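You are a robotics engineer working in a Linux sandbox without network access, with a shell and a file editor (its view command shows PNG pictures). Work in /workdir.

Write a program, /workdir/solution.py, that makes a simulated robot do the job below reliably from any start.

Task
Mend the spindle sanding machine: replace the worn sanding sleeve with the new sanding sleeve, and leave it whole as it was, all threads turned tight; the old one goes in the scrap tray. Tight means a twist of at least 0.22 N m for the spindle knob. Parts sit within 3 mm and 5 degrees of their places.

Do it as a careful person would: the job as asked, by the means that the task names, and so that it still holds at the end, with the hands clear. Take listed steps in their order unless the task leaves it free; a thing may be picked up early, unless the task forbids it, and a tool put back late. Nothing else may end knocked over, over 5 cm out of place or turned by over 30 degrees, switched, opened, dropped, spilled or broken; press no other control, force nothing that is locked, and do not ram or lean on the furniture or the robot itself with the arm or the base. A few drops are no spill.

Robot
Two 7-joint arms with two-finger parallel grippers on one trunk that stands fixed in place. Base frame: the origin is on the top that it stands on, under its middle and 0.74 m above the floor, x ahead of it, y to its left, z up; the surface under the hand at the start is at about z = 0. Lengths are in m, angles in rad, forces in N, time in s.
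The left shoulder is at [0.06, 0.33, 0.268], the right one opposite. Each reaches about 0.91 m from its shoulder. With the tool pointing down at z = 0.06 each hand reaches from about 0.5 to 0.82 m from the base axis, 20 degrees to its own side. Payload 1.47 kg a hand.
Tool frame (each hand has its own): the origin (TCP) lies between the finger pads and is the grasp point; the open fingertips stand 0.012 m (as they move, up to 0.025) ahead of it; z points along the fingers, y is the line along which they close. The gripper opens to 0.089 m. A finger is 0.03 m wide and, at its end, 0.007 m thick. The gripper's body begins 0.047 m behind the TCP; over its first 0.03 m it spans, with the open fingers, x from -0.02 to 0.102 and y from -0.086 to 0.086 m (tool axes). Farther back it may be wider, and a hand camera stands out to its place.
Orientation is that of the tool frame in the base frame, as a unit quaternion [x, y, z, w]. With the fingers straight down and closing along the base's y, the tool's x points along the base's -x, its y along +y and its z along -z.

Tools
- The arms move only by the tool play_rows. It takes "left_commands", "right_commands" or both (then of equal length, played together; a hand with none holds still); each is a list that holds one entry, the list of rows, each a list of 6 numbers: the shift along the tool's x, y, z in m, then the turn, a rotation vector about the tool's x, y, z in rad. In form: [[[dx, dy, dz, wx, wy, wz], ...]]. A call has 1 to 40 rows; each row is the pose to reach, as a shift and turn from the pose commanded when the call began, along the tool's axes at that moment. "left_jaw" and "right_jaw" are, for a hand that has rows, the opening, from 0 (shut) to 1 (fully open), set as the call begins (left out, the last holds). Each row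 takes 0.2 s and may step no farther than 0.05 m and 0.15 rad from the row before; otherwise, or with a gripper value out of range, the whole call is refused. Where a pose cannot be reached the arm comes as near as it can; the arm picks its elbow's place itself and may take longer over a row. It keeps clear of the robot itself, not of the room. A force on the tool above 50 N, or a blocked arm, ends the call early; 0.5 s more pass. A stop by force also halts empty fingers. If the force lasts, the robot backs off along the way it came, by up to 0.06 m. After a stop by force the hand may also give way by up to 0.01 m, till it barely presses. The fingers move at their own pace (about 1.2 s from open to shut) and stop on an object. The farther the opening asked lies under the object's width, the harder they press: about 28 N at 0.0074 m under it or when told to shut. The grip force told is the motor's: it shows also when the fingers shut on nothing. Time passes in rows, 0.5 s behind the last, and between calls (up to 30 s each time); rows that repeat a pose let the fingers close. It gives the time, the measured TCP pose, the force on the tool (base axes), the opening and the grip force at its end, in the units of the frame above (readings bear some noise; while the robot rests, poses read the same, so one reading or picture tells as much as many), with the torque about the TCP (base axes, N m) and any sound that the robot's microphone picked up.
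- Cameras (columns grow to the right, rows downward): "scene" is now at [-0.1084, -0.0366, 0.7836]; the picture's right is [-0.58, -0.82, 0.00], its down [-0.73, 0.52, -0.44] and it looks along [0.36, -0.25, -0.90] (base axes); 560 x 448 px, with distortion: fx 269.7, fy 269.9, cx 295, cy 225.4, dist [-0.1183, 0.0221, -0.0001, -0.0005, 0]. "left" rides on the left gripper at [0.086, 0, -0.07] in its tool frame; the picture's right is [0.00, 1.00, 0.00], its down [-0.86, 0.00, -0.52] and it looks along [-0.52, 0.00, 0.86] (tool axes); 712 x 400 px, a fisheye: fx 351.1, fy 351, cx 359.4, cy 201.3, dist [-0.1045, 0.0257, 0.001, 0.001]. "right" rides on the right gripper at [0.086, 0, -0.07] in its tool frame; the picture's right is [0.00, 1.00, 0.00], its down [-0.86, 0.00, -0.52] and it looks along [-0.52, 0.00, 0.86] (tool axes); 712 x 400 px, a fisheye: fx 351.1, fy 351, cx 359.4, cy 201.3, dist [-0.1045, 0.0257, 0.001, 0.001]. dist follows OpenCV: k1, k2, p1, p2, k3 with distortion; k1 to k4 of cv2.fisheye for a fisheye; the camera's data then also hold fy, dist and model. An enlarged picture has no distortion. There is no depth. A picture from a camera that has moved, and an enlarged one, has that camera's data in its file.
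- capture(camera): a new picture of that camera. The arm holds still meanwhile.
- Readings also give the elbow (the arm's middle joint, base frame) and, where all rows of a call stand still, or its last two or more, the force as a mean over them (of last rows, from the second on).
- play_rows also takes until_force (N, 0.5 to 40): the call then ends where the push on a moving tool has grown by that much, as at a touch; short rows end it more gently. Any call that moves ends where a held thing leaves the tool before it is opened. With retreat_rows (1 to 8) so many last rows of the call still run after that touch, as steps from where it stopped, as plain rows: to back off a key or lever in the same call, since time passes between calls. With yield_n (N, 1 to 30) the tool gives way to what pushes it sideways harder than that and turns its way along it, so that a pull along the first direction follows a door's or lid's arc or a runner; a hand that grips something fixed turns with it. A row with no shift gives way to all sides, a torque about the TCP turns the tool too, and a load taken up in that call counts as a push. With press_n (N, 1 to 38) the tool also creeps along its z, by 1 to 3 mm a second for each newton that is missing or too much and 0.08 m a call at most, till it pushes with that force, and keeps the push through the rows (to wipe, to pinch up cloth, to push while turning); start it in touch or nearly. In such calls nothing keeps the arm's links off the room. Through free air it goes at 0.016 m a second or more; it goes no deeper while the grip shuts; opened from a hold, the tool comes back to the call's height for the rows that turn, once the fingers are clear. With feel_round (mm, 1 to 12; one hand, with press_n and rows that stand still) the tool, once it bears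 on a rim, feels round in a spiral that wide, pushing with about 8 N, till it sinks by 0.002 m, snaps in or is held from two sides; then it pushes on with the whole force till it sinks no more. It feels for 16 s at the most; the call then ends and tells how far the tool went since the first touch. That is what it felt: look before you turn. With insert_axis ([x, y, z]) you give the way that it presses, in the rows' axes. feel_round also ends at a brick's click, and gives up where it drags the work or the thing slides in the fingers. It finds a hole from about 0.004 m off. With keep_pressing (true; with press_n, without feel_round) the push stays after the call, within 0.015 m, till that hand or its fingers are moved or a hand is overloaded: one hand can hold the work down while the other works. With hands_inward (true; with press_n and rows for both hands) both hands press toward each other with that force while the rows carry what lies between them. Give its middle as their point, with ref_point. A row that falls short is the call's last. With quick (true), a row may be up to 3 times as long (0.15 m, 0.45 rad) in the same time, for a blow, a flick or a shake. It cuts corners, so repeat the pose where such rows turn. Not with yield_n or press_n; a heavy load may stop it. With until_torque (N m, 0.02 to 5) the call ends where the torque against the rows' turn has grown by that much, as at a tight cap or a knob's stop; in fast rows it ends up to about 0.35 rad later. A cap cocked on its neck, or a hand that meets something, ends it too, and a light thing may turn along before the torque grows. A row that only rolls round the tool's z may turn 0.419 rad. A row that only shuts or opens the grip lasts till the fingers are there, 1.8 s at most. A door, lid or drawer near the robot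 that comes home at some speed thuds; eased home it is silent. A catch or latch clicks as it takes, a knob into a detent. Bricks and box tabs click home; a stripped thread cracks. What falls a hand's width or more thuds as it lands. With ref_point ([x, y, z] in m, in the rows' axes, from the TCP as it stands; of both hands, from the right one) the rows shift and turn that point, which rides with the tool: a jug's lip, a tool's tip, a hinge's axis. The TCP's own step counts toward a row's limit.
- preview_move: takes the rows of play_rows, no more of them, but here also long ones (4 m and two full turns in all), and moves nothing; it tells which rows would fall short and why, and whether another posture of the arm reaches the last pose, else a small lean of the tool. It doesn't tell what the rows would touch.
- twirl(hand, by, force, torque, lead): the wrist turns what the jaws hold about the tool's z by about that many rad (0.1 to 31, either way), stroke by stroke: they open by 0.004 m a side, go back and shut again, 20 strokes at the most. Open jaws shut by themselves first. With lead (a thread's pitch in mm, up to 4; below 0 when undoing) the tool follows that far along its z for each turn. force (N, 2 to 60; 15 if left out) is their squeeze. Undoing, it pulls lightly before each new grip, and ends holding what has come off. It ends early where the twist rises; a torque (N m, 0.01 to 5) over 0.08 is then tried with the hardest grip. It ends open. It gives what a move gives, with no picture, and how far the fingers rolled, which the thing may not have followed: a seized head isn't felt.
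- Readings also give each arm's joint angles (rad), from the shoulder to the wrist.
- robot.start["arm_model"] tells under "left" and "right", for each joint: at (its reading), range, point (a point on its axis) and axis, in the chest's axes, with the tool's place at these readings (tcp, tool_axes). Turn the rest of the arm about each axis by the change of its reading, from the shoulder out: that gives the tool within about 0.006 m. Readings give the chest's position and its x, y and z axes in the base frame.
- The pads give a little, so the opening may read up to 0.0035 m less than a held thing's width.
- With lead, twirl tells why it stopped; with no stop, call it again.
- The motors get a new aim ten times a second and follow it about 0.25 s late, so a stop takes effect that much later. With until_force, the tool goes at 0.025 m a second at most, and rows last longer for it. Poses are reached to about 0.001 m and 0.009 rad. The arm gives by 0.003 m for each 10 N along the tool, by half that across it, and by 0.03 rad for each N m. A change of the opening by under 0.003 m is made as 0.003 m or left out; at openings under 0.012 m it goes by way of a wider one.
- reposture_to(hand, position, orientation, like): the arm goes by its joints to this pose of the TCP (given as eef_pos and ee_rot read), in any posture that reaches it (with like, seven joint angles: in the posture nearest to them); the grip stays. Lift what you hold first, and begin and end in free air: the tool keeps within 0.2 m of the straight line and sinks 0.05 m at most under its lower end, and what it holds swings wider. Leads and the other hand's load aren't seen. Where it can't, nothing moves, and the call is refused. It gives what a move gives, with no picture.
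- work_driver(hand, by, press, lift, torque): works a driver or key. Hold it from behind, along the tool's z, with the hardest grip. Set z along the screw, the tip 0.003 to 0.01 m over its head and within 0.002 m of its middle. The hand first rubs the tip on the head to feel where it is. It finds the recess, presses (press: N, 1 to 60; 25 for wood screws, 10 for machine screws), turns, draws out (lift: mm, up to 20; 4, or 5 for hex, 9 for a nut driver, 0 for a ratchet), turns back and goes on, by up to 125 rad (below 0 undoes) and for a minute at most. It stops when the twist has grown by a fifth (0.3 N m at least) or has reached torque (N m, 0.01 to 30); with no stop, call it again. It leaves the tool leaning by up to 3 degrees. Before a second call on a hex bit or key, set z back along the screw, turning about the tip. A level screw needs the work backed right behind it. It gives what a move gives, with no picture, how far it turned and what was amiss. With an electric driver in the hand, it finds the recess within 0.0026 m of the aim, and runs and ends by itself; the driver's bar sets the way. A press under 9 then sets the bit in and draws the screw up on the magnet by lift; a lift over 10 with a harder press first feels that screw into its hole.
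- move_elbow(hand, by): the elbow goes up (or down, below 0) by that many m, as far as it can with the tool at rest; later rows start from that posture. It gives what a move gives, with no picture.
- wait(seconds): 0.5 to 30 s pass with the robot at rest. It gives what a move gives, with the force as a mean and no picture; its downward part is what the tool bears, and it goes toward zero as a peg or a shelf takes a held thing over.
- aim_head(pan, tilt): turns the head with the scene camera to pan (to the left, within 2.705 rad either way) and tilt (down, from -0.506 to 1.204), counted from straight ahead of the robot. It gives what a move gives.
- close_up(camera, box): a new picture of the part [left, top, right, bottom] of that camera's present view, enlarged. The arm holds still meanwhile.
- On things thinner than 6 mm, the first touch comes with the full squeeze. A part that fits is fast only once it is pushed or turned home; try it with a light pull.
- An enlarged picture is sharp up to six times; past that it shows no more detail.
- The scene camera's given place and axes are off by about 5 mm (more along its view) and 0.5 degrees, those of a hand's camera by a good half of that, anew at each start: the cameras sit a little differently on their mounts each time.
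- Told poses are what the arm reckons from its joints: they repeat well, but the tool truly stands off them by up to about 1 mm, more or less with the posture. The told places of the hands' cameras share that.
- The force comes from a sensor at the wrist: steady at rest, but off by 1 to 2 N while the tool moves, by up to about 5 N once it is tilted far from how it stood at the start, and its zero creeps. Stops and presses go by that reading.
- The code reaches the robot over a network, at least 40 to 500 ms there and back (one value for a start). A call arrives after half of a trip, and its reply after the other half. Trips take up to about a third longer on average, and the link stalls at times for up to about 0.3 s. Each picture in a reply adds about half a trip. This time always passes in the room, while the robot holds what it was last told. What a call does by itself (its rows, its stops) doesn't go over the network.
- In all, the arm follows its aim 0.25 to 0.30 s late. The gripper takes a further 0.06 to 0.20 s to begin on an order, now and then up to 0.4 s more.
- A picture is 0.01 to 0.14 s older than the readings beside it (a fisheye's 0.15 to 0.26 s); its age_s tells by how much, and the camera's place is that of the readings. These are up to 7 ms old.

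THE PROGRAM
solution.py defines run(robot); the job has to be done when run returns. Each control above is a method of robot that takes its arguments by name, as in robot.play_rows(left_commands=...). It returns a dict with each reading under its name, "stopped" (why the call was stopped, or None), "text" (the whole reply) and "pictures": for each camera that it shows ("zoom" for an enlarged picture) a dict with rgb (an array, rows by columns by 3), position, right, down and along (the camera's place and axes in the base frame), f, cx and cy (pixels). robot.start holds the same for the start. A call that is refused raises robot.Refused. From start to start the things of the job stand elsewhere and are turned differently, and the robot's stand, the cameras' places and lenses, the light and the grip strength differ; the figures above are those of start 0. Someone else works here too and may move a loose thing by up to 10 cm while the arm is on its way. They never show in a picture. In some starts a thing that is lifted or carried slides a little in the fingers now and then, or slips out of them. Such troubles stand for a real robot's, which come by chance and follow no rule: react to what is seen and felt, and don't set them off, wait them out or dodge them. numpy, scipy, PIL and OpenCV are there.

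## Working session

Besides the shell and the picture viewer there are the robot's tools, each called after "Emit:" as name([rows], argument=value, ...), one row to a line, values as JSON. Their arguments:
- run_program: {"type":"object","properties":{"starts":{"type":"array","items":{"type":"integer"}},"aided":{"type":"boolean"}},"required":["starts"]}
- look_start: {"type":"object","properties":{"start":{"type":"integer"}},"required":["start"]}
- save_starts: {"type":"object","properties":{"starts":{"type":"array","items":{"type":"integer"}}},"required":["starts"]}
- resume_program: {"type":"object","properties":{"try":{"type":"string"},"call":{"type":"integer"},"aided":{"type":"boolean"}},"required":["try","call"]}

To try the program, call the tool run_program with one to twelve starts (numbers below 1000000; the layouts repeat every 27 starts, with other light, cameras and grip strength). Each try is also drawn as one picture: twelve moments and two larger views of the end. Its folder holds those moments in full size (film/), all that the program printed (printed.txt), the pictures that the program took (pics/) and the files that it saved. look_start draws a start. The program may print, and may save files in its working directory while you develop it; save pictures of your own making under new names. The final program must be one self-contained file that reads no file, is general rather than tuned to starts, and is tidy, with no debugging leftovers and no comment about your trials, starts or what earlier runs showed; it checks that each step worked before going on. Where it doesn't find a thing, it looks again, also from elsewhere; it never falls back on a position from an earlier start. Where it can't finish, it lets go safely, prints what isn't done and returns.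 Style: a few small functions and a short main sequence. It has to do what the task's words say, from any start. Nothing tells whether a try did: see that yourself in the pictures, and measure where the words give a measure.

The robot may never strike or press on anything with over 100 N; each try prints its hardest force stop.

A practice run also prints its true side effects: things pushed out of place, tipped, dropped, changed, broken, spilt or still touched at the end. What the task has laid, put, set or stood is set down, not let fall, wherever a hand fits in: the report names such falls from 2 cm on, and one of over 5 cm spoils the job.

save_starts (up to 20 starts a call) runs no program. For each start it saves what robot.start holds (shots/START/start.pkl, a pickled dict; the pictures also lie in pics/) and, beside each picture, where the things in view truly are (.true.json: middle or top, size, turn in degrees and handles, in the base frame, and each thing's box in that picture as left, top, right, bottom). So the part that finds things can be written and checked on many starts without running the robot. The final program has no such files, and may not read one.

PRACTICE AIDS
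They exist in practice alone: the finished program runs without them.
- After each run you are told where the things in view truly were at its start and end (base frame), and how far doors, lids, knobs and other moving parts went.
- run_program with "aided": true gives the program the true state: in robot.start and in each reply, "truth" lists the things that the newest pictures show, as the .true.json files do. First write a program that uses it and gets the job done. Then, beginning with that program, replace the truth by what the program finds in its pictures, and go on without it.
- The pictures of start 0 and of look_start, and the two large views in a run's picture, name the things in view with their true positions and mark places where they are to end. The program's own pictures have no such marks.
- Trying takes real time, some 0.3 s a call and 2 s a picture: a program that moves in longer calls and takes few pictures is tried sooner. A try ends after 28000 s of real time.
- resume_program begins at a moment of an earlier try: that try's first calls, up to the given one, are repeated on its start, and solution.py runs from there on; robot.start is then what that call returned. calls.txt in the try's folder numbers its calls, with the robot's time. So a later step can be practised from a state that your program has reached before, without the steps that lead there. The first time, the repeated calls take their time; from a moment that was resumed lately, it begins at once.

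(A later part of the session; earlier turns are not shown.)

```bash
cd /workdir && cat dev/p.sh; ls runs/055_start14 | head; W=260 dev/p.sh 055_start14 110 250 | cut -c1-260 | head -190
```

```text
#!/bin/bash
# p.sh run from to : compact print
d=$(ls -d /workdir/runs/$1* | head -1)
sed -n "${2:-1},${3:-9999}p" $d/log.txt | sed -E "s/ +/ /g; s/0\.([0-9])/.\1/g; s/\{'right_jaw': ([0-9.]+)\}/J\1/; s/\{'until_force': ([0-9.]+)\}/UF\1/; s/stopped in row ([0-9]+) \(right hand\): /r\1 /; s/the force on the tool changed.*/force/; s/ g=[0-9.]+//" | cut -c1-${W:-200}
bare120.npy
bare25.npy
calls.txt
film
film.png
log.txt
looks.json
pics
printed.txt
solution.py
 -> threaded True
 #85 play1 J.56 t=166.5 p=[ .2901 -.2949 .1894] yaw=2.118 z=[-.003 .004] F=[.0, .0, .1] T=.0 w=.0497 q=[.4, -.9, -.4] e=.48 
 #86 play8 t=168.9 p=[ .2904 -.2934 .1887] yaw=-1.024 z=[-.002 .001] F=[.1, .1, .0] T=.0 w=.0497 q=[-.3, -.9, .3] e=.49 
 #87 play2 t=17.2 p=[ .2898 -.294 .1902] yaw=-1.018 z=[-.002 .001] F=[.2, -.1, -.3] T=.0 w=.0497 q=[-.3, -.9, .3] e=.49 
 #88 play1 J.0 t=171.8 p=[ .2896 -.2942 .1902] yaw=-1.018 z=[-.002 .001] F=[-.7, -1.3, .3] T=.02 w=.0364 q=[-.3, -.9, .3] e=.49 
 #89 play8 t=174.2 p=[ .2897 -.2944 .1909] yaw=2.122 z=[.001 .002] F=[-2.7, -2.3, 1.8] T=-.03 w=.0364 q=[.4, -.9, -.4] e=.48 
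 #90 play2 t=175.4 p=[ .2898 -.2943 .1908] yaw=2.127 z=[-.003 -.005] F=[2.0, -5.2, -6.6] T=-.01 w=.0364 q=[.4, -.9, -.4] e=.48 
 #91 play1 t=176.5 p=[ .2898 -.2943 .1908] yaw=2.124 z=[-.006 -.003] F=[-6.3, -5.7, 2.1] T=-.03 w=.0364 q=[.4, -.9, -.4] e=.48 
 -> threaded True
 #92 play1 J.56 t=178.7 p=[ .2897 -.2944 .1906] yaw=2.124 z=[-.006 -.003] F=[.1, .0, .1] T=.0 w=.0497 q=[.4, -.9, -.4] e=.48 
 #93 play8 t=181.2 p=[ .2898 -.2939 .1909] yaw=-1.028 z=[.002 .003] F=[-.2, -.2, .3] T=.0 w=.0497 q=[-.3, -.9, .3] e=.49 
 #94 play2 t=182.4 p=[ .2907 -.2944 .1917] yaw=-1.022 z=[.002 .003] F=[.0, -.4, .2] T=.0 w=.0497 q=[-.3, -.9, .3] e=.49 
 #95 play1 J.0 t=184.1 p=[ .2901 -.2948 .1917] yaw=-1.015 z=[.001 .002] F=[-2.5, -1.4, 1.3] T=.02 w=.0364 q=[-.3, -.9, .3] e=.49 
 #96 play8 t=186.6 p=[ .2896 -.2938 .1923] yaw=2.129 z=[0. .004] F=[-4.2, 2.7, 4.5] T=-.02 w=.0364 q=[.4, -.9, -.4] e=.48 
 #97 play2 t=187.8 p=[ .2894 -.2941 .1931] yaw=2.134 z=[.004 .003] F=[-1.9, 2.3, -.8] T=.0 w=.0364 q=[.4, -.9, -.4] e=.48 
 #98 play1 t=188.8 p=[ .2899 -.2939 .1923] yaw=2.133 z=[0. .004] F=[-4.0, 2.7, 3.8] T=.0 w=.0364 q=[.4, -.9, -.4] e=.48 
 -> threaded True
 #99 play1 J.56 t=19.7 p=[ .2898 -.294 .1923] yaw=2.136 z=[-.001 .003] F=[-.1, -.1, .0] T=.0 w=.0497 q=[.4, -.9, -.4] e=.48 
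 #100 play8 t=193.1 p=[ .2907 -.2948 .1915] yaw=-1.024 z=[.002 .003] F=[-.5, -.5, .1] T=.0 w=.0497 q=[-.3, -.9, .3] e=.49 
 #101 play2 t=194.3 p=[ .2907 -.2948 .1915] yaw=-1.012 z=[.002 .003] F=[-.6, -.1, -.1] T=.0 w=.0497 q=[-.3, -.9, .3] e=.49 
 #102 play1 J.0 t=195.9 p=[ .2906 -.2948 .1916] yaw=-1.012 z=[.002 .003] F=[-.2, -.5, .3] T=.0 w=.0364 q=[-.3, -.9, .3] e=.49 
 #103 play8 t=198.4 p=[ .2895 -.2939 .1917] yaw=2.140 z=[0. .004] F=[-3.0, 3.0, 1.8] T=.0 w=.0364 q=[.4, -.9, -.4] e=.48 
 #104 play2 t=199.7 p=[ .2892 -.2939 .1936] yaw=2.140 z=[0. .004] F=[-1.7, 2.6, -.8] T=.0 w=.0364 q=[.4, -.9, -.4] e=.48 
 #105 play1 t=20.8 p=[ .2894 -.2936 .1918] yaw=2.140 z=[0. .004] F=[-3.4, 2.6, 2.8] T=.0 w=.0364 q=[.4, -.9, -.4] e=.48 
 -> threaded True
 #106 play1 J.56 t=202.6 p=[ .2893 -.2936 .1917] yaw=2.144 z=[.001 .002] F=[.0, -.2, .1] T=.01 w=.0497 q=[.4, -.9, -.4] e=.48 
 #107 play8 t=205.0 p=[ .2902 -.2944 .1912] yaw=-1.015 z=[.004 .003] F=[-.1, -.4, .0] T=.01 w=.0497 q=[-.3, -.9, .3] e=.49 
 #108 play2 t=206.2 p=[ .2903 -.2945 .1924] yaw=-1.002 z=[-.001 -.002] F=[-.3, -.1, .0] T=.0 w=.0497 q=[-.3, -.9, .3] e=.49 
 #109 play1 J.0 t=207.8 p=[ .2903 -.2945 .1925] yaw=-1.002 z=[-.001 -.002] F=[-.3, .0, .2] T=.01 w=.0364 q=[-.3, -.9, .3] e=.49 
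 #110 play8 t=21.2 p=[ .2898 -.2942 .1924] yaw=2.149 z=[ .002 -.001] F=[-3.8, 1.8, 1.9] T=-.01 w=.0364 q=[.4, -.9, -.4] e=.48 
 #111 play2 t=211.5 p=[ .2899 -.2945 .1948] yaw=2.144 z=[ .004 -0. ] F=[-2.0, 2.0, -1.6] T=.0 w=.0364 q=[.4, -.9, -.4] e=.48 
 #112 play1 t=212.5 p=[ .2898 -.2943 .1924] yaw=2.150 z=[.001 .002] F=[-3.0, 2.0, -.2] T=.0 w=.0364 q=[.4, -.9, -.4] e=.48 
 -> threaded False
 #113 play4 UF20 t=214.2 p=[ .2904 -.2946 .2069] yaw=2.144 z=[ .004 -0. ] F=[-.4, -.4, -.5] T=.0 w=.0364 q=[.4, -.9, -.4] e=.48 
== park knob t=214.2
 #114 play3 t=216.0 p=[ .2904 -.2949 .2606] yaw=2.147 z=[ .004 -.002] F=[-.1, -.1, -.7] T=.0 w=.0364 q=[.4, -.9, -.3] e=.48 
 #115 play3 t=217.5 p=[ .2936 -.2042 .2602] yaw=2.314 z=[-.002 .001] F=[.5, -.2, -.6] T=-.01 w=.0364 q=[.3, -.8, -.2] e=.51 
 #116 play3 J.54 t=219.7 p=[ .2611 -.1106 .2605] yaw=2.484 z=[ .001 -.003] F=[.0, -.1, .1] T=.0 w=.0484 q=[.1, -.6, -.1] e=.54 ['heard: thud']
 #117 play1 J.84 t=221.3 p=[ .2611 -.1106 .2605] yaw=2.486 z=[ .001 -.003] F=[-.2, .0, .1] T=.0 w=.0744 q=[.1, -.6, -.1] e=.54 
 #118 capture new [.374, -.066, .038]/0 drum[.29, -.295, .149]/0 spin[.31, -.076, .013]/180 worn[.29, -.295, .106]/0
!! DROP knob #118 [ .29 -.17 .26] -> ([.31, -.076, .013], 180)
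!! Mishap: dropped.
== let_go t=221.3
 #119 play1 J.84 t=222.8 p=[ .2611 -.1106 .2605] yaw=2.486 z=[ .001 -.003] F=[-.3, -.2, .1] T=.0 w=.0744 q=[.1, -.6, -.1] e=.54 
 #120 play2 t=224.8 p=[ .2607 -.1101 .2998] yaw=2.486 z=[ .001 -.003] F=[-.2, -.4, .0] T=.0 w=.0744 q=[.1, -.6, -.1] e=.54 
== fetch knob t=224.8
 STATE {"n": 120, "mount": [.000741492471750734, .0007483139543176991, .0013351940441148121, -5.569718996169314e-05, .0027677707156650517], "known": {"machine": [.290315741478735, -.294577357235637, .068], "tray": [.2758824605507589, -.6251684851565226, .015],
== pick_up knob t=224.8
 #121 play14 t=228.4 p=[ .2605 -.11 .2997] yaw=.832 z=[ .001 -.002] F=[-.1, -.3, .0] T=.0 w=.0744 q=[-.3, -.6, .2] e=.53 
 #122 capture new [.374, -.066, .038]/0 drum[.29, -.295, .149]/0 spin[.31, -.076, .013]/180 worn[.29, -.295, .106]/0
 #123 close_up 
 * examine knob .00 (.0s)
 #124 capture new [.374, -.066, .038]/0 drum[.29, -.295, .149]/0 spin[.31, -.076, .013]/180 worn[.29, -.295, .106]/0
 * search knob n=28480 [ .6276 .31 -.075 .013 ] (3.9s)
 #125 play3 t=235.3 p=[ .3108 -.0745 .2999] yaw=.795 z=[-.001 .002] F=[-.5, -.4, -.2] T=.01 w=.0744 q=[-.3, -.4, .3] e=.56 
 #126 capture new [.374, -.066, .038]/0 drum[.29, -.295, .149]/0 spin[.31, -.076, .013]/180 worn[.29, -.295, .106]/0
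 #127 close_up 
 * examine knob .93 [ .311 -.0758 .013 ] tilt=180 hd=-2.82 (2.3s)
 #128 preview every row is in reach
 #129 play22 t=244.1 p=[ .3111 -.0754 .2998] yaw=-2.824 z=[-.003 .004] F=[-.2, .0, -.2] T=.01 w=.0744 q=[.1, -.4, -.1] e=.56 
 #130 play40 {'until_force': 8, 'right_jaw': .66} t=253.7 p=[ .3112 -.0754 .0882] yaw=-2.824 z=[-.003 .004] F=[-.3, -.6, .1] T=.01 w=.0585 q=[.1, -.1, -.1] e=.56 
 #131 capture new [.374, -.066, .038]/0 drum[.29, -.295, .149]/0 spin[.31, -.076, .013]/180 worn[.29, -.295, .106]/0
 #132 close_up 
 * examine knob .63 [ .3102 -.0755 .013 ] tilt=180 hd=-2.82 (2.1s)
 #133 play5 UF8 t=258.7 p=[ .3098 -.0753 .0689] yaw=-2.824 z=[-.003 .004] F=[.0, -.6, .1] T=.01 w=.0585 q=[.1, -.1, -.1] e=.56 
 #134 play2 J.66 t=259.9 p=[ .31 -.0754 .069 ] yaw=-2.824 z=[ .004 -.001] F=[-.1, -.3, -.1] T=.0 w=.0585 q=[.1, -.1, -.1] e=.56 
 #135 play10 UF8 t=262.8 p=[ .3104 -.0753 .0237] yaw=-2.824 z=[ .004 -.001] F=[-.3, -.1, .0] T=.01 w=.0585 q=[.1, .1, -.1] e=.56 
 #136 play1 J.0 t=265.0 p=[ .3107 -.0757 .0249] yaw=-2.822 z=[.006 .001] F=[-1.2, -.3, 2.4] T=.0 w=.0364 q=[.1, .1, -.1] e=.56 
== stand_up knob t=265.0
 #137 play7 t=267.6 p=[ .3103 -.0753 .2593] yaw=-2.822 z=[ .002 -.002] F=[-.3, -.1, -.3] T=.0 w=.0364 q=[.2, -.4, -.1] e=.56 
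 #138 play9 t=27.3 p=[.1801 .0401 .26 ] yaw=2.458 z=[-.001 -.002] F=[-.1, .1, -.6] T=.0 w=.0364 q=[-.3, -.3, .3] e=.56 
 #139 capture HELD [ 0. -.1 -5. ]/180 new [.374, -.066, .038]/0 drum[.29, -.295, .149]/0 spin[.18, .04, .248]/180 worn[.29, -.295, .106]/0
 #140 preview every row is in reach
 #141 play11 t=274.0 p=[.1806 .0399 .2601] yaw=2.454 z=[-.736 .6 ] F=[-.2, -.4, -.3] T=-.03 w=.0364 q=[-.3, -.1, -.3] e=.57 
 #142 play40 UF8 t=283.2 p=[.1798 .0401 .0551] yaw=2.454 z=[-.736 .6 ] F=[-.3, -.4, -.2] T=-.03 w=.0364 q=[-.3, .5, -.3] e=.50 
 #143 play23 UF4 t=286.7 p=[.1827 .0429 .0379] yaw=2.509 z=[-.733 .604] F=[-.5, -.6, -.1] T=-.06 w=.0364 q=[-.3, .5, -.3] e=.49 STOP r14 the arm was blocked (hand on something outside); the commanded pose is now the measured one ['the right wrist leant on some
 #144 play1 J.66 t=288.1 p=[.1825 .0428 .0375] yaw=2.505 z=[-.734 .603] F=[-.3, -.8, .0] T=-.06 w=.0588 q=[-.3, .5, -.3] e=.49 ['the right wrist leant on something, up to 12 N', 'hardest press of base, trunk or arm so far: 56 N', 'stops so far: 1']
 #145 play5 t=29.0 p=[.2343 .0006 .0593] yaw=2.500 z=[-.733 .604] F=[-.1, -.6, .2] T=-.04 w=.0588 q=[-.2, .5, -.3] e=.50 ['the right wrist leant on something, up to 6 N', 'hardest press of base, trunk or arm so far: 56 N', 'stops so far: 1']
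== pick_up knob t=29.0
 #146 play11 t=293.1 p=[.2348 .001 .2994] yaw=2.505 z=[-.001 .003] F=[-.1, -.1, -.2] T=.01 w=.0588 q=[-.0, -.4, .0] e=.56 ['hardest press of base, trunk or arm so far: 56 N', 'stops so far: 1']
 #147 play11 t=296.1 p=[.1828 .0431 .2993] yaw=1.254 z=[-.003 -.007] F=[.0, -.3, -.2] T=.0 w=.0588 q=[-.3, -.3, .3] e=.56 ['hardest press of base, trunk or arm so far: 56 N', 'stops so far: 1']
 #148 capture new [.382, -.068, .038]/0 drum[.29, -.295, .149]/0 spin[.174, .038, .018]/90 worn[.29, -.295, .106]/0
 #149 close_up 
 * examine knob .74 [.1744 .0376 .018 ] tilt=90 hd=-2.24 (1.6s)
 #150 preview every row is in reach
 #151 play11 t=301.9 p=[.1748 .0379 .2993] yaw=2.471 z=[-.001 -.004] F=[-.1, -.3, .0] T=.01 w=.0588 q=[-.2, -.3, .2] e=.56 ['hardest press of base, trunk or arm so far: 56 N', 'stops so far: 1']
 #152 play40 {'until_force': 8, 'right_jaw': .66} t=311.6 p=[.1669 .0439 .0887] yaw=2.469 z=[-.003 -.003] F=[-.2, -.1, -.1] T=.0 w=.0588 q=[-.2, -.0, .2] e=.56 ['hardest press of base, trunk or arm so far: 56 N', 'stops so far: 1']
 #153 capture new [.382, -.068, .038]/0 drum[.29, -.295, .149]/0 spin[.174, .038, .018]/90 worn[.29, -.295, .106]/0
 #154 close_up 
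 * examine knob .84 [.174 .0378 .018 ] tilt=90 hd=-2.24 (2.6s)
 #155 play5 UF8 t=317.0 p=[.1657 .0436 .0685] yaw=2.469 z=[-.003 -.003] F=[-.1, -.3, .3] T=.01 w=.0588 q=[-.2, .0, .2] e=.56 ['hardest press of base, trunk or arm so far: 56 N', 'stops so far: 1']
 #156 play2 J.66 t=318.2 p=[.1658 .0438 .0688] yaw=2.469 z=[-.003 -.003] F=[-.2, -.2, -.2] T=.01 w=.0588 q=[-.2, .0, .2] e=.56 ['hardest press of base, trunk or arm so far: 56 N', 'stops so far: 1']
 #157 play10 UF8 t=321.0 p=[.1661 .0447 .0234] yaw=2.469 z=[-.001 -.002] F=[.2, -.3, .2] T=.01 w=.0588 q=[-.2, .2, .2] e=.55 ['hardest press of base, trunk or arm so far: 56 N', 'stops so far: 1']
 #158 play1 J.0 t=323.2 p=[.166 .0446 .0246] yaw=2.469 z=[0. 0.] F=[-.1, -.8, 3.0] T=.01 w=.0416 q=[-.2, .2, .2] e=.55 ['hardest press of base, trunk or arm so far: 56 N', 'stops so far: 1']
== stand_up knob t=323.2
 #159 play7 t=325.7 p=[.1663 .044 .2592] yaw=2.469 z=[0. 0.] F=[-.2, -.5, -.4] T=.01 w=.0416 q=[-.2, -.3, .2] e=.56 ['hardest press of base, trunk or arm so far: 56 N', 'stops so far: 1']
 #160 play23 t=331.1 p=[ .381 -.3667 .2595] yaw=-.360 z=[-0. -.002] F=[-.5, -.5, -.2] T=.01 w=.0416 q=[.3, -.5, -.2] e=.55 ['hardest press of base, trunk or arm so far: 56 N', 'stops so far: 1']
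 #161 play22 t=336.4 p=[ .0904 -.5904 .259 ] yaw=-3.054 z=[.004 .002] F=[-.2, -.4, -.2] T=.01 w=.0416 q=[.5, -.8, -.4] e=.50 ['hardest press of base, trunk or arm so far: 56 N', 'stops so far: 1']
 #162 capture HELD [-1.6 -.5 -11. ]/89 new [.382, -.068, .038]/0 drum[.29, -.295, .149]/0 spin[.101, -.59, .253]/89 worn[.29, -.295, .106]/0
 #163 preview every row is in reach
 #164 play11 t=34.2 p=[ .0904 -.5904 .2597] yaw=-3.063 z=[-.945 -.082] F=[-.9, -.5, -.2] T=-.04 w=.0416 q=[.5, -.2, .3] e=.57 ['hardest press of base, trunk or arm so far: 56 N', 'stops so far: 1']
 #165 play40 UF8 t=349.4 p=[ .0898 -.5895 .0544] yaw=-3.058 z=[-.945 -.083] F=[-.2, -.2, .0] T=.0 w=.0416 q=[.5, .4, .2] e=.51 ['hardest press of base, trunk or arm so far: 56 N', 'stops so far: 1']
 #166 play23 UF4 t=351.3 p=[ .0902 -.5902 .0474] yaw=-3.063 z=[-.942 -.085] F=[-1.1, -.1, .7] T=.01 w=.0416 q=[.5, .4, .2] e=.51 STOP r6 force
 #167 play1 J.71 t=352.7 p=[ .09 -.5895 .0475] yaw=-3.052 z=[-.943 -.08 ] F=[.0, -.5, 1.5] T=-.04 w=.0637 q=[.5, .4, .2] e=.51 ['hardest press of base, trunk or arm so far: 56 N', 'stops so far: 1']
 #168 play5 t=354.5 p=[ .1566 -.5844 .0689] yaw=-3.045 z=[-.943 -.084] F=[-.5, -.5, -.2] T=-.04 w=.0637 q=[.4, .5, .2] e=.51 ['hardest press of base, trunk or arm so far: 56 N', 'stops so far: 1']
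== pick_up knob t=354.5
 #169 play11 t=357.5 p=[ .1585 -.5845 .2992] yaw=-3.056 z=[-.012 -.003] F=[-.5, -.6, -.2] T=.01 w=.0637 q=[.2, -.7, -.2] e=.52 ['hardest press of base, trunk or arm so far: 56 N', 'stops so far: 1']
 #170 play14 t=361.1 p=[ .0924 -.5898 .2997] yaw=-1.458 z=[-.007 -.002] F=[-.2, -.2, -.2] T=.0 w=.0637 q=[.8, -.9, -.5] e=.48 ['hardest press of base, trunk or arm so far: 56 N', 'stops so far: 1']
 #171 capture new [.382, -.068, .038]/0 drum[.29, -.295, .149]/0 spin[.127, -.588, .018]/90 worn[.29, -.295, .106]/0
 #172 close_up 
 * examine knob .37 [ .1207 -.5913 .017 ] tilt=61 hd=.59 (.4s)
 #173 play14 t=366.1 p=[ .092 -.5903 .3003] yaw=.140 z=[-.01 .001] F=[-.3, -.2, -.1] T=.01 w=.0637 q=[1.3, -1.2, -.7] e=.41 ['hardest press of base, trunk or arm so far: 56 N', 'stops so far: 1']
 #174 capture new [.382, -.068, .038]/0 drum[.29, -.295, .149]/0 spin[.127, -.588, .018]/90 worn[.29, -.295, .106]/0
 #175 close_up 
 * examine knob .40 [ .1212 -.5948 .013 ] tilt=0 hd=.97 (.5s)
 #176 capture new [.382, -.068, .038]/0 drum[.29, -.295, .149]/0 spin[.127, -.588, .018]/90 worn[.29, -.295, .106]/0
 * search knob n=5782 [ .6173 .125 -.595 .013 ] (.8s)
 #177 play19 t=373.5 p=[ .1273 -.5954 .2995] yaw=-2.129 z=[-.009 .009] F=[-.4, -.4, .2] T=.0 w=.0637 q=[.6, -.8, -.4] e=.51 ['hardest press of base, trunk or arm so far: 56 N', 'stops so far: 1']
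 #178 capture new [.382, -.068, .038]/0 drum[.29, -.295, .149]/0 spin[.127, -.588, .018]/90 worn[.29, -.295, .106]/0
 #179 close_up 
 * examine knob .57 [ .1272 -.5871 .018 ] tilt=90 hd=1.31 (2.0s)
 #180 preview every row is in reach
 #181 play16 t=38.8 p=[ .1288 -.5876 .2995] yaw=-.269 z=[-.006 -.001] F=[-.1, -.3, .2] T=.01 w=.0637 q=[1.1, -1.1, -.6] e=.45 ['hardest press of base, trunk or arm so far: 56 N', 'stops so far: 1']
 #182 play40 {'until_force': 8, 'right_jaw': .66} t=39.4 p=[ .1362 -.5894 .089 ] yaw=-.263 z=[-.008 -.001] F=[-.2, -.2, .1] T=.01 w=.0585 q=[1.1, -.9, -1.2] e=.46 ['hardest press of base, trunk or arm so far: 56 N', 'stops so far: 1']
 #183 capture new [.382, -.068, .038]/0 drum[.29, -.295, .149]/0 spin[.127, -.588, .018]/90 worn[.29, -.295, .106]/0
 #184 close_up 
 * examine knob .83 [ .127 -.5877 .018 ] tilt=90 hd=1.31 (2.5s)
 #185 play6 UF8 t=395.9 p=[ .1365 -.5899 .0689] yaw=-.263 z=[-.008 -.001] F=[-.3, -.5, .3] T=.01 w=.0585 q=[1.1, -.9, -1.3] e=.46 ['hardest press of base, trunk or arm so far: 56 N', 'stops so far: 1']
 #186 play2 J.66 t=397.1 p=[ .1366 -.5896 .0687] yaw=-.263 z=[-.006 -.001] F=[-.1, -.1, .1] T=.01 w=.0585 q=[1.1, -.9, -1.3] e=.46 ['hardest press of base, trunk or arm so far: 56 N', 'stops so far: 1']
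 #187 play10 UF8 t=399.9 p=[ .1364 -.5904 .0239] yaw=-.261 z=[-.008 -.001] F=[-.4, -.1, .4] T=.01 w=.0585 q=[1.2, -.8, -1.5] e=.48 ['hardest press of base, trunk or arm so far: 56 N', 'stops so far: 1']
 #188 play1 J.0 t=402.1 p=[ .1363 -.5906 .0244] yaw=-.263 z=[-.006 .001] F=[-.1, -.6, .6] T=.01 w=.0416 q=[1.2, -.8, -1.5] e=.48 ['hardest press of base, trunk or arm so far: 56 N', 'stops so far: 1']
== stand_up knob t=402.1
 #189 play7 t=404.7 p=[ .1375 -.59 .2599] yaw=-.263 z=[-.006 .001] F=[-.1, -.4, -.6] T=.0 w=.0416 q=[1.1, -1.1, -.7] e=.45 ['hardest press of base, trunk or arm so far: 56 N', 'stops so far: 1']
 #190 play10 t=407.5 p=[ .421 -.5006 .2594] yaw=.752 z=[-.002 .006] F=[.2, .0, -.2] T=.01 w=.0416 q=[1.1, -.5, -1.0] e=.54 ['hardest press of base, trunk or arm so far: 56 N', 'stops so far: 1']
 #191 capture HELD [-1.9 -0. -1.6]/90 new [.382, -.068, .038]/0 drum[.29, -.295, .149]/0 spin[.413, -.508, .253]/90 worn[.29, -.295, .106]/0
 #192 preview every row is in reach
 #193 play11 t=411.3 p=[ .4204 -.501 .2593] yaw=.749 z=[.689 .654] F=[-.4, .0, .0] T=-.04 w=.0416 q=[1.0, -1.4, -1.4] e=.33 ['hardest press of base, trunk or arm so far: 56 N', 'stops so far: 1']
 #194 play40 UF8 t=42.5 p=[ .4205 -.5009 .0552] yaw=.746 z=[.686 .654] F=[-.3, -.1, 1.9] T=-.03 w=.0416 q=[1.2, -1.5, -2.0] e=.27 ['hardest press of base, trunk or arm so far: 56 N', 'stops so far: 1']
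 #195 play23 UF4 t=422.1 p=[ .4207 -.5011 .0543] yaw=.739 z=[.686 .651] F=[-.3, .4, 1.8] T=-.06 w=.0416 q=[1.2, -1.5, -2.0] e=.28 STOP r3 force
 #196 play1 J.71 t=423.5 p=[ .4206 -.5012 .0546] yaw=.761 z=[.688 .651] F=[.0, -.2, 2.7] T=.02 w=.0637 q=[1.2, -1.5, -2.0] e=.28 ['hardest press of base, trunk or arm so far: 56 N', 'stops so far: 1']
 #197 play5 t=425.3 p=[ .3714 -.5466 .075 ] yaw=.758 z=[.689 .652] F=[-.2, -.1, .0] T=-.01 w=.0637 q=[1.2, -1.4, -1.9] e=.29 ['hardest press of base, trunk or arm so far: 56 N', 'stops so far: 1']
```

View /workdir/runs/055_start14/film.png

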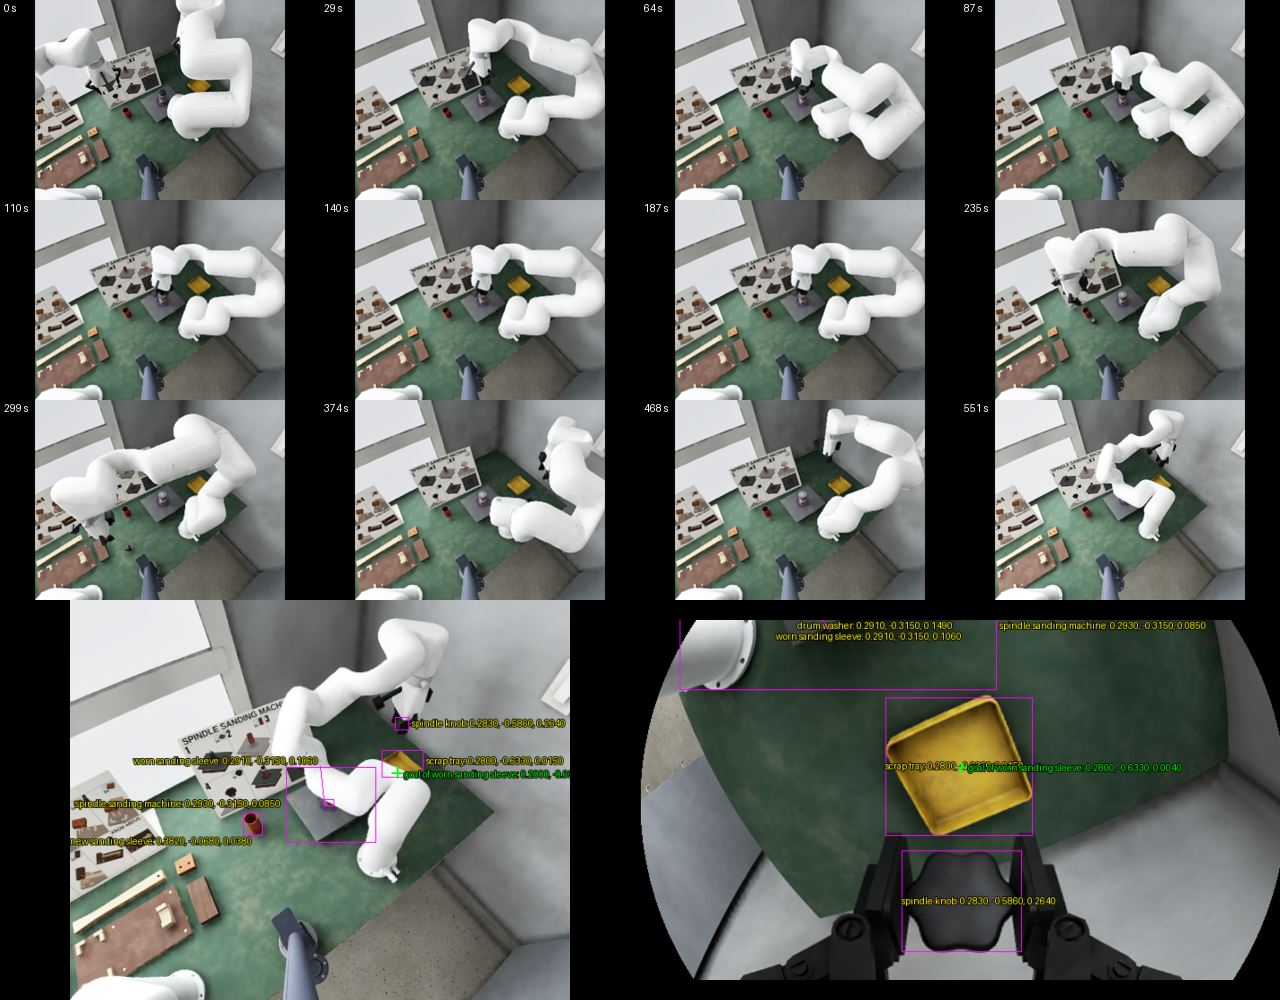

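```bash
cd /workdir && W=330 dev/p.sh 055_start14 250 400 | sed -E "s/'hardest press of base, trunk or arm so far: /HP/; s/'stops so far: /S/; s/the commanded pose is now the measured one//" | cut -c1-250 | head -70
```

```text
 #197 play5 t=425.3 p=[ .3714 -.5466 .075 ] yaw=.758 z=[.689 .652] F=[-.2, -.1, .0] T=-.01 w=.0637 q=[1.2, -1.4, -1.9] e=.29 [HP56 N', S1']
== pick_up knob t=425.3
 #198 play11 t=428.3 p=[ .3696 -.5479 .2992] yaw=.741 z=[.009 .004] F=[-.5, -.1, .1] T=.01 w=.0637 q=[1.1, -.6, -.8] e=.53 [HP56 N', S1']
 #199 play11 t=431.4 p=[ .4177 -.502 .2995] yaw=-.446 z=[.011 .004] F=[-.3, -.2, .1] T=.01 w=.0637 q=[.7, -.4, -.6] e=.56 [HP56 N', S1']
 #200 capture new [.382, -.068, .038]/0 drum[.29, -.295, .149]/0 spin[.361, -.551, .013]/180 worn[.29, -.295, .106]/0
 #201 close_up 
 * examine knob .00 (.0s)
 #202 capture new [.382, -.068, .038]/0 drum[.29, -.295, .149]/0 spin[.361, -.551, .013]/180 worn[.29, -.295, .106]/0
 * search knob n=32756 [ .7088 .365 -.55 .013 ] (4.3s)
 #203 play6 t=439.3 p=[ .3623 -.5512 .2984] yaw=.178 z=[.01 .005] F=[-.3, -.4, .1] T=.01 w=.0637 q=[1.0, -.5, -.8] e=.54 [HP56 N', S1']
 #204 capture new [.382, -.068, .038]/0 drum[.29, -.295, .149]/0 spin[.361, -.551, .013]/180 worn[.29, -.295, .106]/0
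 #205 close_up 
 * examine knob .83 [ .362 -.551 .013] tilt=180 hd=-2.65 (2.3s)
 #206 preview every row is in reach
 #207 play4 t=444.5 p=[ .3591 -.5519 .2986] yaw=.489 z=[.01 .009] F=[.0, -.4, .0] T=.01 w=.0637 q=[1.0, -.6, -.8] e=.53 [HP56 N', S1']
 #208 play40 {'until_force': 8, 'right_jaw': .66} t=454.2 p=[ .3612 -.5513 .0879] yaw=.489 z=[.008 .008] F=[-.6, -.3, .0] T=.01 w=.0588 q=[1.3, -.2, -1.3] e=.56 [HP56 N', S1']
 #209 capture new [.382, -.068, .038]/0 drum[.29, -.295, .149]/0 spin[.361, -.551, .013]/180 worn[.29, -.295, .106]/0
 #210 close_up 
 * examine knob .90 [ .3618 -.5502 .013 ] tilt=180 hd=-2.64 (2.5s)
 #211 play5 UF8 t=459.5 p=[ .3608 -.5505 .0683] yaw=.489 z=[.008 .008] F=[-.3, -.6, .1] T=.01 w=.0588 q=[1.4, -.2, -1.5] e=.56 [HP56 N', S1']
 #212 play2 J.66 t=46.7 p=[ .3609 -.5504 .0683] yaw=.489 z=[.004 .001] F=[-.2, -.3, .3] T=.01 w=.0588 q=[1.4, -.2, -1.5] e=.56 [HP56 N', S1']
 #213 play10 UF8 t=463.6 p=[ .3616 -.5501 .0236] yaw=.489 z=[.004 .001] F=[-.3, -.2, .4] T=.01 w=.0588 q=[2.0, -.3, -2.1] e=.54 [HP56 N', S1']
 #214 play1 J.0 t=465.2 p=[ .3618 -.5499 .0244] yaw=.491 z=[.001 .002] F=[-1.6, .4, 4.3] T=.02 w=.0364 q=[2.0, -.3, -2.1] e=.54 [HP56 N', S1']
== stand_up knob t=465.2
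 #215 play7 t=468.1 p=[ .3602 -.5496 .2591] yaw=.489 z=[.002 0. ] F=[-.2, -.2, -.2] T=.0 w=.0364 q=[1.0, -.6, -.8] e=.54 [HP56 N', S1']
 #216 play23 t=473.5 p=[ .1612 -.6057 .2583] yaw=-2.306 z=[0. 0.] F=[.7, -.3, .0] T=.01 w=.0364 q=[.6, -.7, -.5] e=.52 [HP56 N', S1']
 #217 play10 t=476.4 p=[ .0886 -.5898 .2583] yaw=2.830 z=[ .006 -.001] F=[-.3, -.6, .1] T=.01 w=.0364 q=[.4, -.8, -.3] e=.50 [HP56 N', S1']
 #218 capture HELD [-.4 -.1 -4.7]/180 new [.382, -.068, .038]/0 drum[.29, -.295, .149]/0 spin[.089, -.59, .246]/180 worn[.29, -.295, .106]/0
 #219 preview every row is in reach
 #220 play11 t=48.2 p=[ .089 -.5903 .2585] yaw=2.827 z=[-.901 .292] F=[-.1, -.4, -.2] T=-.03 w=.0364 q=[.5, .0, .1] e=.56 [HP56 N', S1']
 #221 play40 UF8 t=489.4 p=[ .0896 -.59 .0532] yaw=2.827 z=[-.9 .295] F=[.1, -.7, -.2] T=-.07 w=.0364 q=[.5, .5, .0] e=.49 [HP56 N', S1']
 #222 play23 UF4 t=491.4 p=[ .0898 -.5906 .0471] yaw=2.845 z=[-.899 .291] F=[-.5, -.6, 1.5] T=-.06 w=.0364 q=[.5, .5, .0] e=.49 STOP r5 force
 #223 play1 J.66 t=493.2 p=[ .0899 -.5904 .0469] yaw=2.823 z=[-.898 .291] F=[.2, -.9, 3.2] T=-.08 w=.0588 q=[.5, .5, .0] e=.49 [HP56 N', S1']
 #224 play5 t=495.0 p=[ .1531 -.6105 .0676] yaw=2.828 z=[-.902 .29 ] F=[-.1, -.1, .4] T=.01 w=.0588 q=[.4, .6, .1] e=.48 [HP56 N', S1']
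== pick_up knob t=495.0
 #225 play11 t=498.1 p=[ .1549 -.6106 .2991] yaw=2.843 z=[-.008 .001] F=[-.2, -.2, .0] T=.0 w=.0588 q=[.2, -.6, -.1] e=.53 [HP56 N', S1']
 #226 play17 t=502.3 p=[ .0917 -.5904 .2997] yaw=-1.458 z=[-.008 -.003] F=[.4, -.1, .1] T=.01 w=.0588 q=[.8, -.9, -.5] e=.48 [HP56 N', S1']
 #227 capture new [.382, -.068, .038]/0 drum[.29, -.295, .149]/0 spin[.114, -.574, .017]/63 worn[.29, -.295, .106]/0
 #228 close_up 
 * examine knob .71 [ .1128 -.5736 .017 ] tilt=61 hd=2.66 (1.7s)
 #229 preview every row is in reach
 #230 play23 t=51.8 p=[ .1136 -.5751 .2993] yaw=2.039 z=[-.009 .001] F=[-.4, -.3, .5] T=.0 w=.0588 q=[-.0, -.8, .0] e=.51 [HP56 N', S1']
 #231 play3 t=512.2 p=[ .1152 -.5734 .2991] yaw=1.783 z=[-.007 .003] F=[-.2, -.4, .3] T=.01 w=.0588 q=[-.3, -.8, .2] e=.50 [HP56 N', S1']
 #232 play40 {'until_force': 8, 'right_jaw': .66} t=521.8 p=[ .1114 -.5647 .0887] yaw=1.786 z=[-.008 .006] F=[.0, -.6, .3] T=.01 w=.0588 q=[-.4, -.6, .5] e=.53 [HP56 N', S1']
 #233 capture new [.382, -.068, .038]/0 drum[.29, -.295, .149]/0 spin[.114, -.574, .017]/63 worn[.29, -.295, .106]/0
 #234 close_up 
 * examine knob .80 [ .1142 -.5739 .017 ] tilt=61 hd=2.65 (3.1s)
 #235 play5 UF8 t=527.6 p=[ .1126 -.5652 .068 ] yaw=1.786 z=[-.008 .006] F=[-.2, -.4, .3] T=.01 w=.0588 q=[-.4, -.5, .5] e=.54 [HP56 N', S1']
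 #236 play2 J.66 t=528.9 p=[ .1125 -.5653 .0681] yaw=1.786 z=[-.007 .003] F=[-.1, -.2, .1] T=.01 w=.0588 q=[-.4, -.5, .5] e=.54 [HP56 N', S1']
 #237 play10 UF8 t=531.7 p=[ .1126 -.5651 .0231] yaw=1.786 z=[-.007 -.002] F=[-.3, -.4, .2] T=.01 w=.0588 q=[-.4, -.3, .6] e=.56 [HP56 N', S1']
 #238 play1 J.0 t=533.8 p=[ .1123 -.5654 .0245] yaw=1.786 z=[-.003 -.003] F=[.0, .6, 3.7] T=.01 w=.0416 q=[-.4, -.3, .6] e=.56 [HP56 N', S1']
== stand_up knob t=533.8
 #239 play7 t=536.6 p=[ .1128 -.5646 .2595] yaw=1.786 z=[-.003 -.003] F=[-.3, -.2, -.4] T=.0 w=.0416 q=[-.4, -.9, .3] e=.49 [HP56 N', S1']
 #240 play11 t=538.8 p=[ .2778 -.5864 .2663] yaw=1.191 z=[ .023 -.001] F=[.0, -.1, .0] T=.01 w=.0416 q=[-2.0, -1.7, .8] e=.27 STOP r7 the arm was blocked (upper arm on something outside);  ['right hand out of reach, approached as far as the arm can: 
!! - the hand was stopped on its way.
== let_go t=538.8
 #241 play23 t=54.3 p=[ .2795 -.5848 .2681] yaw=1.190 z=[ .037 -.001] F=[.0, -.2, -.1] T=.01 w=.0416 q=[-2.0, -1.7, .8] e=.27 STOP r2 the arm was blocked (upper arm on something outside);  ['right hand out of reach, approached as far as the arm can: 
!! - the hand was stopped on its way.
== let_go t=54.3
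 #242 play23 t=541.7 p=[ .2806 -.5834 .2688] yaw=1.192 z=[ .046 -0. ] F=[-.5, -.4, -.4] T=.01 w=.0416 q=[-2.0, -1.7, .7] e=.27 STOP r2 the arm was blocked (upper arm on something outside);  ['right hand out of reach, approached as far as the arm can:
!! - the hand was stopped on its way.
== let_go t=541.7
 #243 play23 t=543.2 p=[ .2822 -.5819 .2694] yaw=1.188 z=[.051 .01 ] F=[.0, -.2, -.1] T=.01 w=.0416 q=[-2.0, -1.7, .7] e=.27 STOP r2 the arm was blocked (upper arm on something outside);  ['right hand out of reach, approached as far as the arm can: r
!! - the hand was stopped on its way.
== let_go t=543.2
 #244 play23 t=544.8 p=[ .2839 -.58 .27 ] yaw=1.190 z=[.06 .019] F=[-.5, -.5, -.1] T=.01 w=.0416 q=[-2.0, -1.7, .7] e=.27 STOP r2 the arm was blocked (upper arm on something outside);  ['right hand out of reach, approached as far as the arm can: row 
!! - the hand was stopped on its way.
== let_go t=544.8
 #245 play23 t=546.2 p=[ .2854 -.579 .271 ] yaw=1.191 z=[.073 .02 ] F=[.0, -.3, -.3] T=.01 w=.0416 q=[-2.0, -1.7, .7] e=.27 STOP r2 the arm was blocked (upper arm on something outside);  ['right hand out of reach, approached as far as the arm can: ro
!! - the hand was stopped on its way.
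```

```bash
cd /workdir && for r in runs/055_*; do echo $r $(grep -o "hardest press of base, trunk or arm so far: [0-9]* N" $r/log.txt | tail -1) minelbow $(grep -o " e=[0-9.]*" $r/log.txt | cut -c4- | sort -n | head -1); grep -n "leant\|blocked" $r/log.txt | cut -c1-60 | head -3; done; for r in runs/053_*; do echo $r; grep -c . $r/calls.txt; done | paste - -
```

```text
runs/055_start10 minelbow 0.34
runs/055_start13 minelbow 0.35
runs/055_start14 hardest press of base, trunk or arm so far: 87 N minelbow 0.27
185:  #143 play23 {'until_force': 4} t=286.7 p=[0.1827 0.042
186:  #144 play1 {'right_jaw': 0.66} t=288.1 p=[0.1825 0.042
187:  #145 play5  t=290.0 p=[0.2343 0.0006 0.0593] yaw=2.500
runs/055_start17 minelbow 0.35
runs/055_start2 minelbow 0.34
runs/055_start21 minelbow 0.31
runs/055_start23 minelbow 0.34
runs/055_start24 minelbow 0.40
runs/055_start26 minelbow 0.38
runs/055_start5 minelbow 0.33
runs/055_start6 minelbow 0.42
runs/055_start8 minelbow 0.45
runs/053_start100	379
runs/053_start101	385
runs/053_start102	396
runs/053_start103	412
runs/053_start104	359
runs/053_start105	385
runs/053_start106	388
runs/053_start107	396
runs/053_start108	397
runs/053_start109	376
runs/053_start110	384
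runs/053_start111	440
```

```bash
cd /workdir && grep -n "STOP" runs/055_start10/log.txt | grep -v until_force | cut -c1-400; n=$(grep -n "stopped on its way" runs/055_start10/log.txt | head -1 | cut -d: -f1); W=230 dev/p.sh 055_start10 $((n-16)) $((n+6)); grep "examine washer" runs/055_start10/log.txt | sort -k4 -r | head -8
```

```text
490:  #353 play23  t=632.7 p=[ 0.6325 -0.2051  0.325 ] yaw=-1.414 z=[-0.022  0.045] F=[0.4, 0.1, -0.6] T=0.0 w=0.0889 q=[-0.1, 0.4, 0.1] e=0.52 g=0.0 STOP stopped in row 12 (right hand): the force on the tool passed its limit at 54 N (the readings are from after the stop); the command ['stops so far: 1, the hardest at 54 N']
 #342 capture new [.19, .168, .038]/0 drum[.354, -.327, .024]/90 spin[.24, .04, .013]/0 worn[.24, -.195, .106]/0
 #343 close_up 
 * examine washer .18 [ .2543 -.2879 .0725] tilt=0 hd=-.01 (.3s)
 #344 play17 t=616.6 p=[ .1384 -.0414 .3802] yaw=1.305 z=[.004 .001] F=[.0, .6, -1.0] T=.0 w=.0889 q=[-.6, -.6, .4] e=.53 
 #345 capture new [.19, .168, .038]/0 drum[.354, -.327, .024]/90 spin[.24, .04, .013]/0 worn[.24, -.195, .106]/0
 * search washer n=6169 [ .3282 .26 -.25 .0045] (.3s)
 #346 play8 t=62.1 p=[ .3441 -.1205 .3011] yaw=.635 z=[-.001 -.003] F=[-.1, .8, -.7] T=-.01 w=.0889 q=[-.2, -.4, .2] e=.56 
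 #347 capture new [.19, .168, .038]/0 drum[.354, -.327, .024]/90 spin[.24, .04, .013]/0 worn[.24, -.195, .106]/0
 #348 close_up 
 * examine washer .21 [ .3197 -.1038 .0725] tilt=0 hd=-.08 (.3s)
 #349 play23 t=627.1 p=[ .6308 -.3451 .3014] yaw=-2.229 z=[-0. -.004] F=[-.3, .8, -.7] T=-.01 w=.0889 q=[.0, .3, -.0] e=.53 
 #350 play3 t=628.5 p=[ .6493 -.3803 .3011] yaw=-2.488 z=[.002 .001] F=[-.3, .7, -.8] T=.0 w=.0889 q=[.1, .4, -.1] e=.52 
 #351 capture new [.19, .168, .038]/0 drum[.354, -.327, .024]/90 spin[.24, .04, .013]/0 worn[.24, -.195, .106]/0
 #352 close_up 
 * examine washer .00 (.0s)
 #353 play23 t=632.7 p=[ .6325 -.2051 .325 ] yaw=-1.414 z=[-.022 .045] F=[.4, .1, -.6] T=.0 w=.0889 q=[-.1, .4, .1] e=.52 STOP r12 the force on the tool passed its limit at 54 N (the readings are from after the stop); the command 
!! - the hand was stopped on its way.
== let_go t=632.7
 #354 play1 J1.0 t=633.8 p=[ .6324 -.2051 .3253] yaw=-1.387 z=[-.012 .026] F=[-.6, .7, -.4] T=-.02 w=.0889 q=[-.1, .4, .1] e=.52 ['stops so far: 1, the hardest at 54 N']
== fetch washer t=633.8
 STATE {"n": 354, "mount": [.0012651268303383696, -.0034654476521264028, .0032500183453321343, -.00398915383553311, .002803442153274362], "known": {"machine": [.24033297157324307, -.19523225908184874, .068], "tray": [.225464208439
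== pick_up washer t=633.8
 #355 play12 t=637.1 p=[ .3582 -.3683 .3002] yaw=-.078 z=[ .009 -.014] F=[-.1, .9, -.9] T=.0 w=.0889 q=[.1, -.6, -.1] e=.54 ['stops so far: 1, the hardest at 54 N']
 * examine washer 0.26 [0.2326 0.0425 0.0045] tilt=0 hd=-0.05  (0.1s)
 * examine washer 0.25 [0.2336 0.0385 0.0045] tilt=0 hd=-0.03  (0.1s)
 * examine washer 0.25 [0.2323 0.043  0.0045] tilt=0 hd=0.00  (0.0s)
 * examine washer 0.25 [ 0.3064 -0.2781  0.0045] tilt=0 hd=-0.00  (0.4s)
 * examine washer 0.24 [ 0.3162 -0.2876  0.0725] tilt=0 hd=0.03  (0.2s)
 * examine washer 0.24 [ 0.3089 -0.2802  0.0165] tilt=0 hd=-0.00  (0.3s)
 * examine washer 0.23 [0.2329 0.0425 0.0045] tilt=0 hd=-0.04  (0.1s)
 * examine washer 0.23 [ 0.3136 -0.1104  0.0245] tilt=0 hd=-0.06  (0.3s)
```

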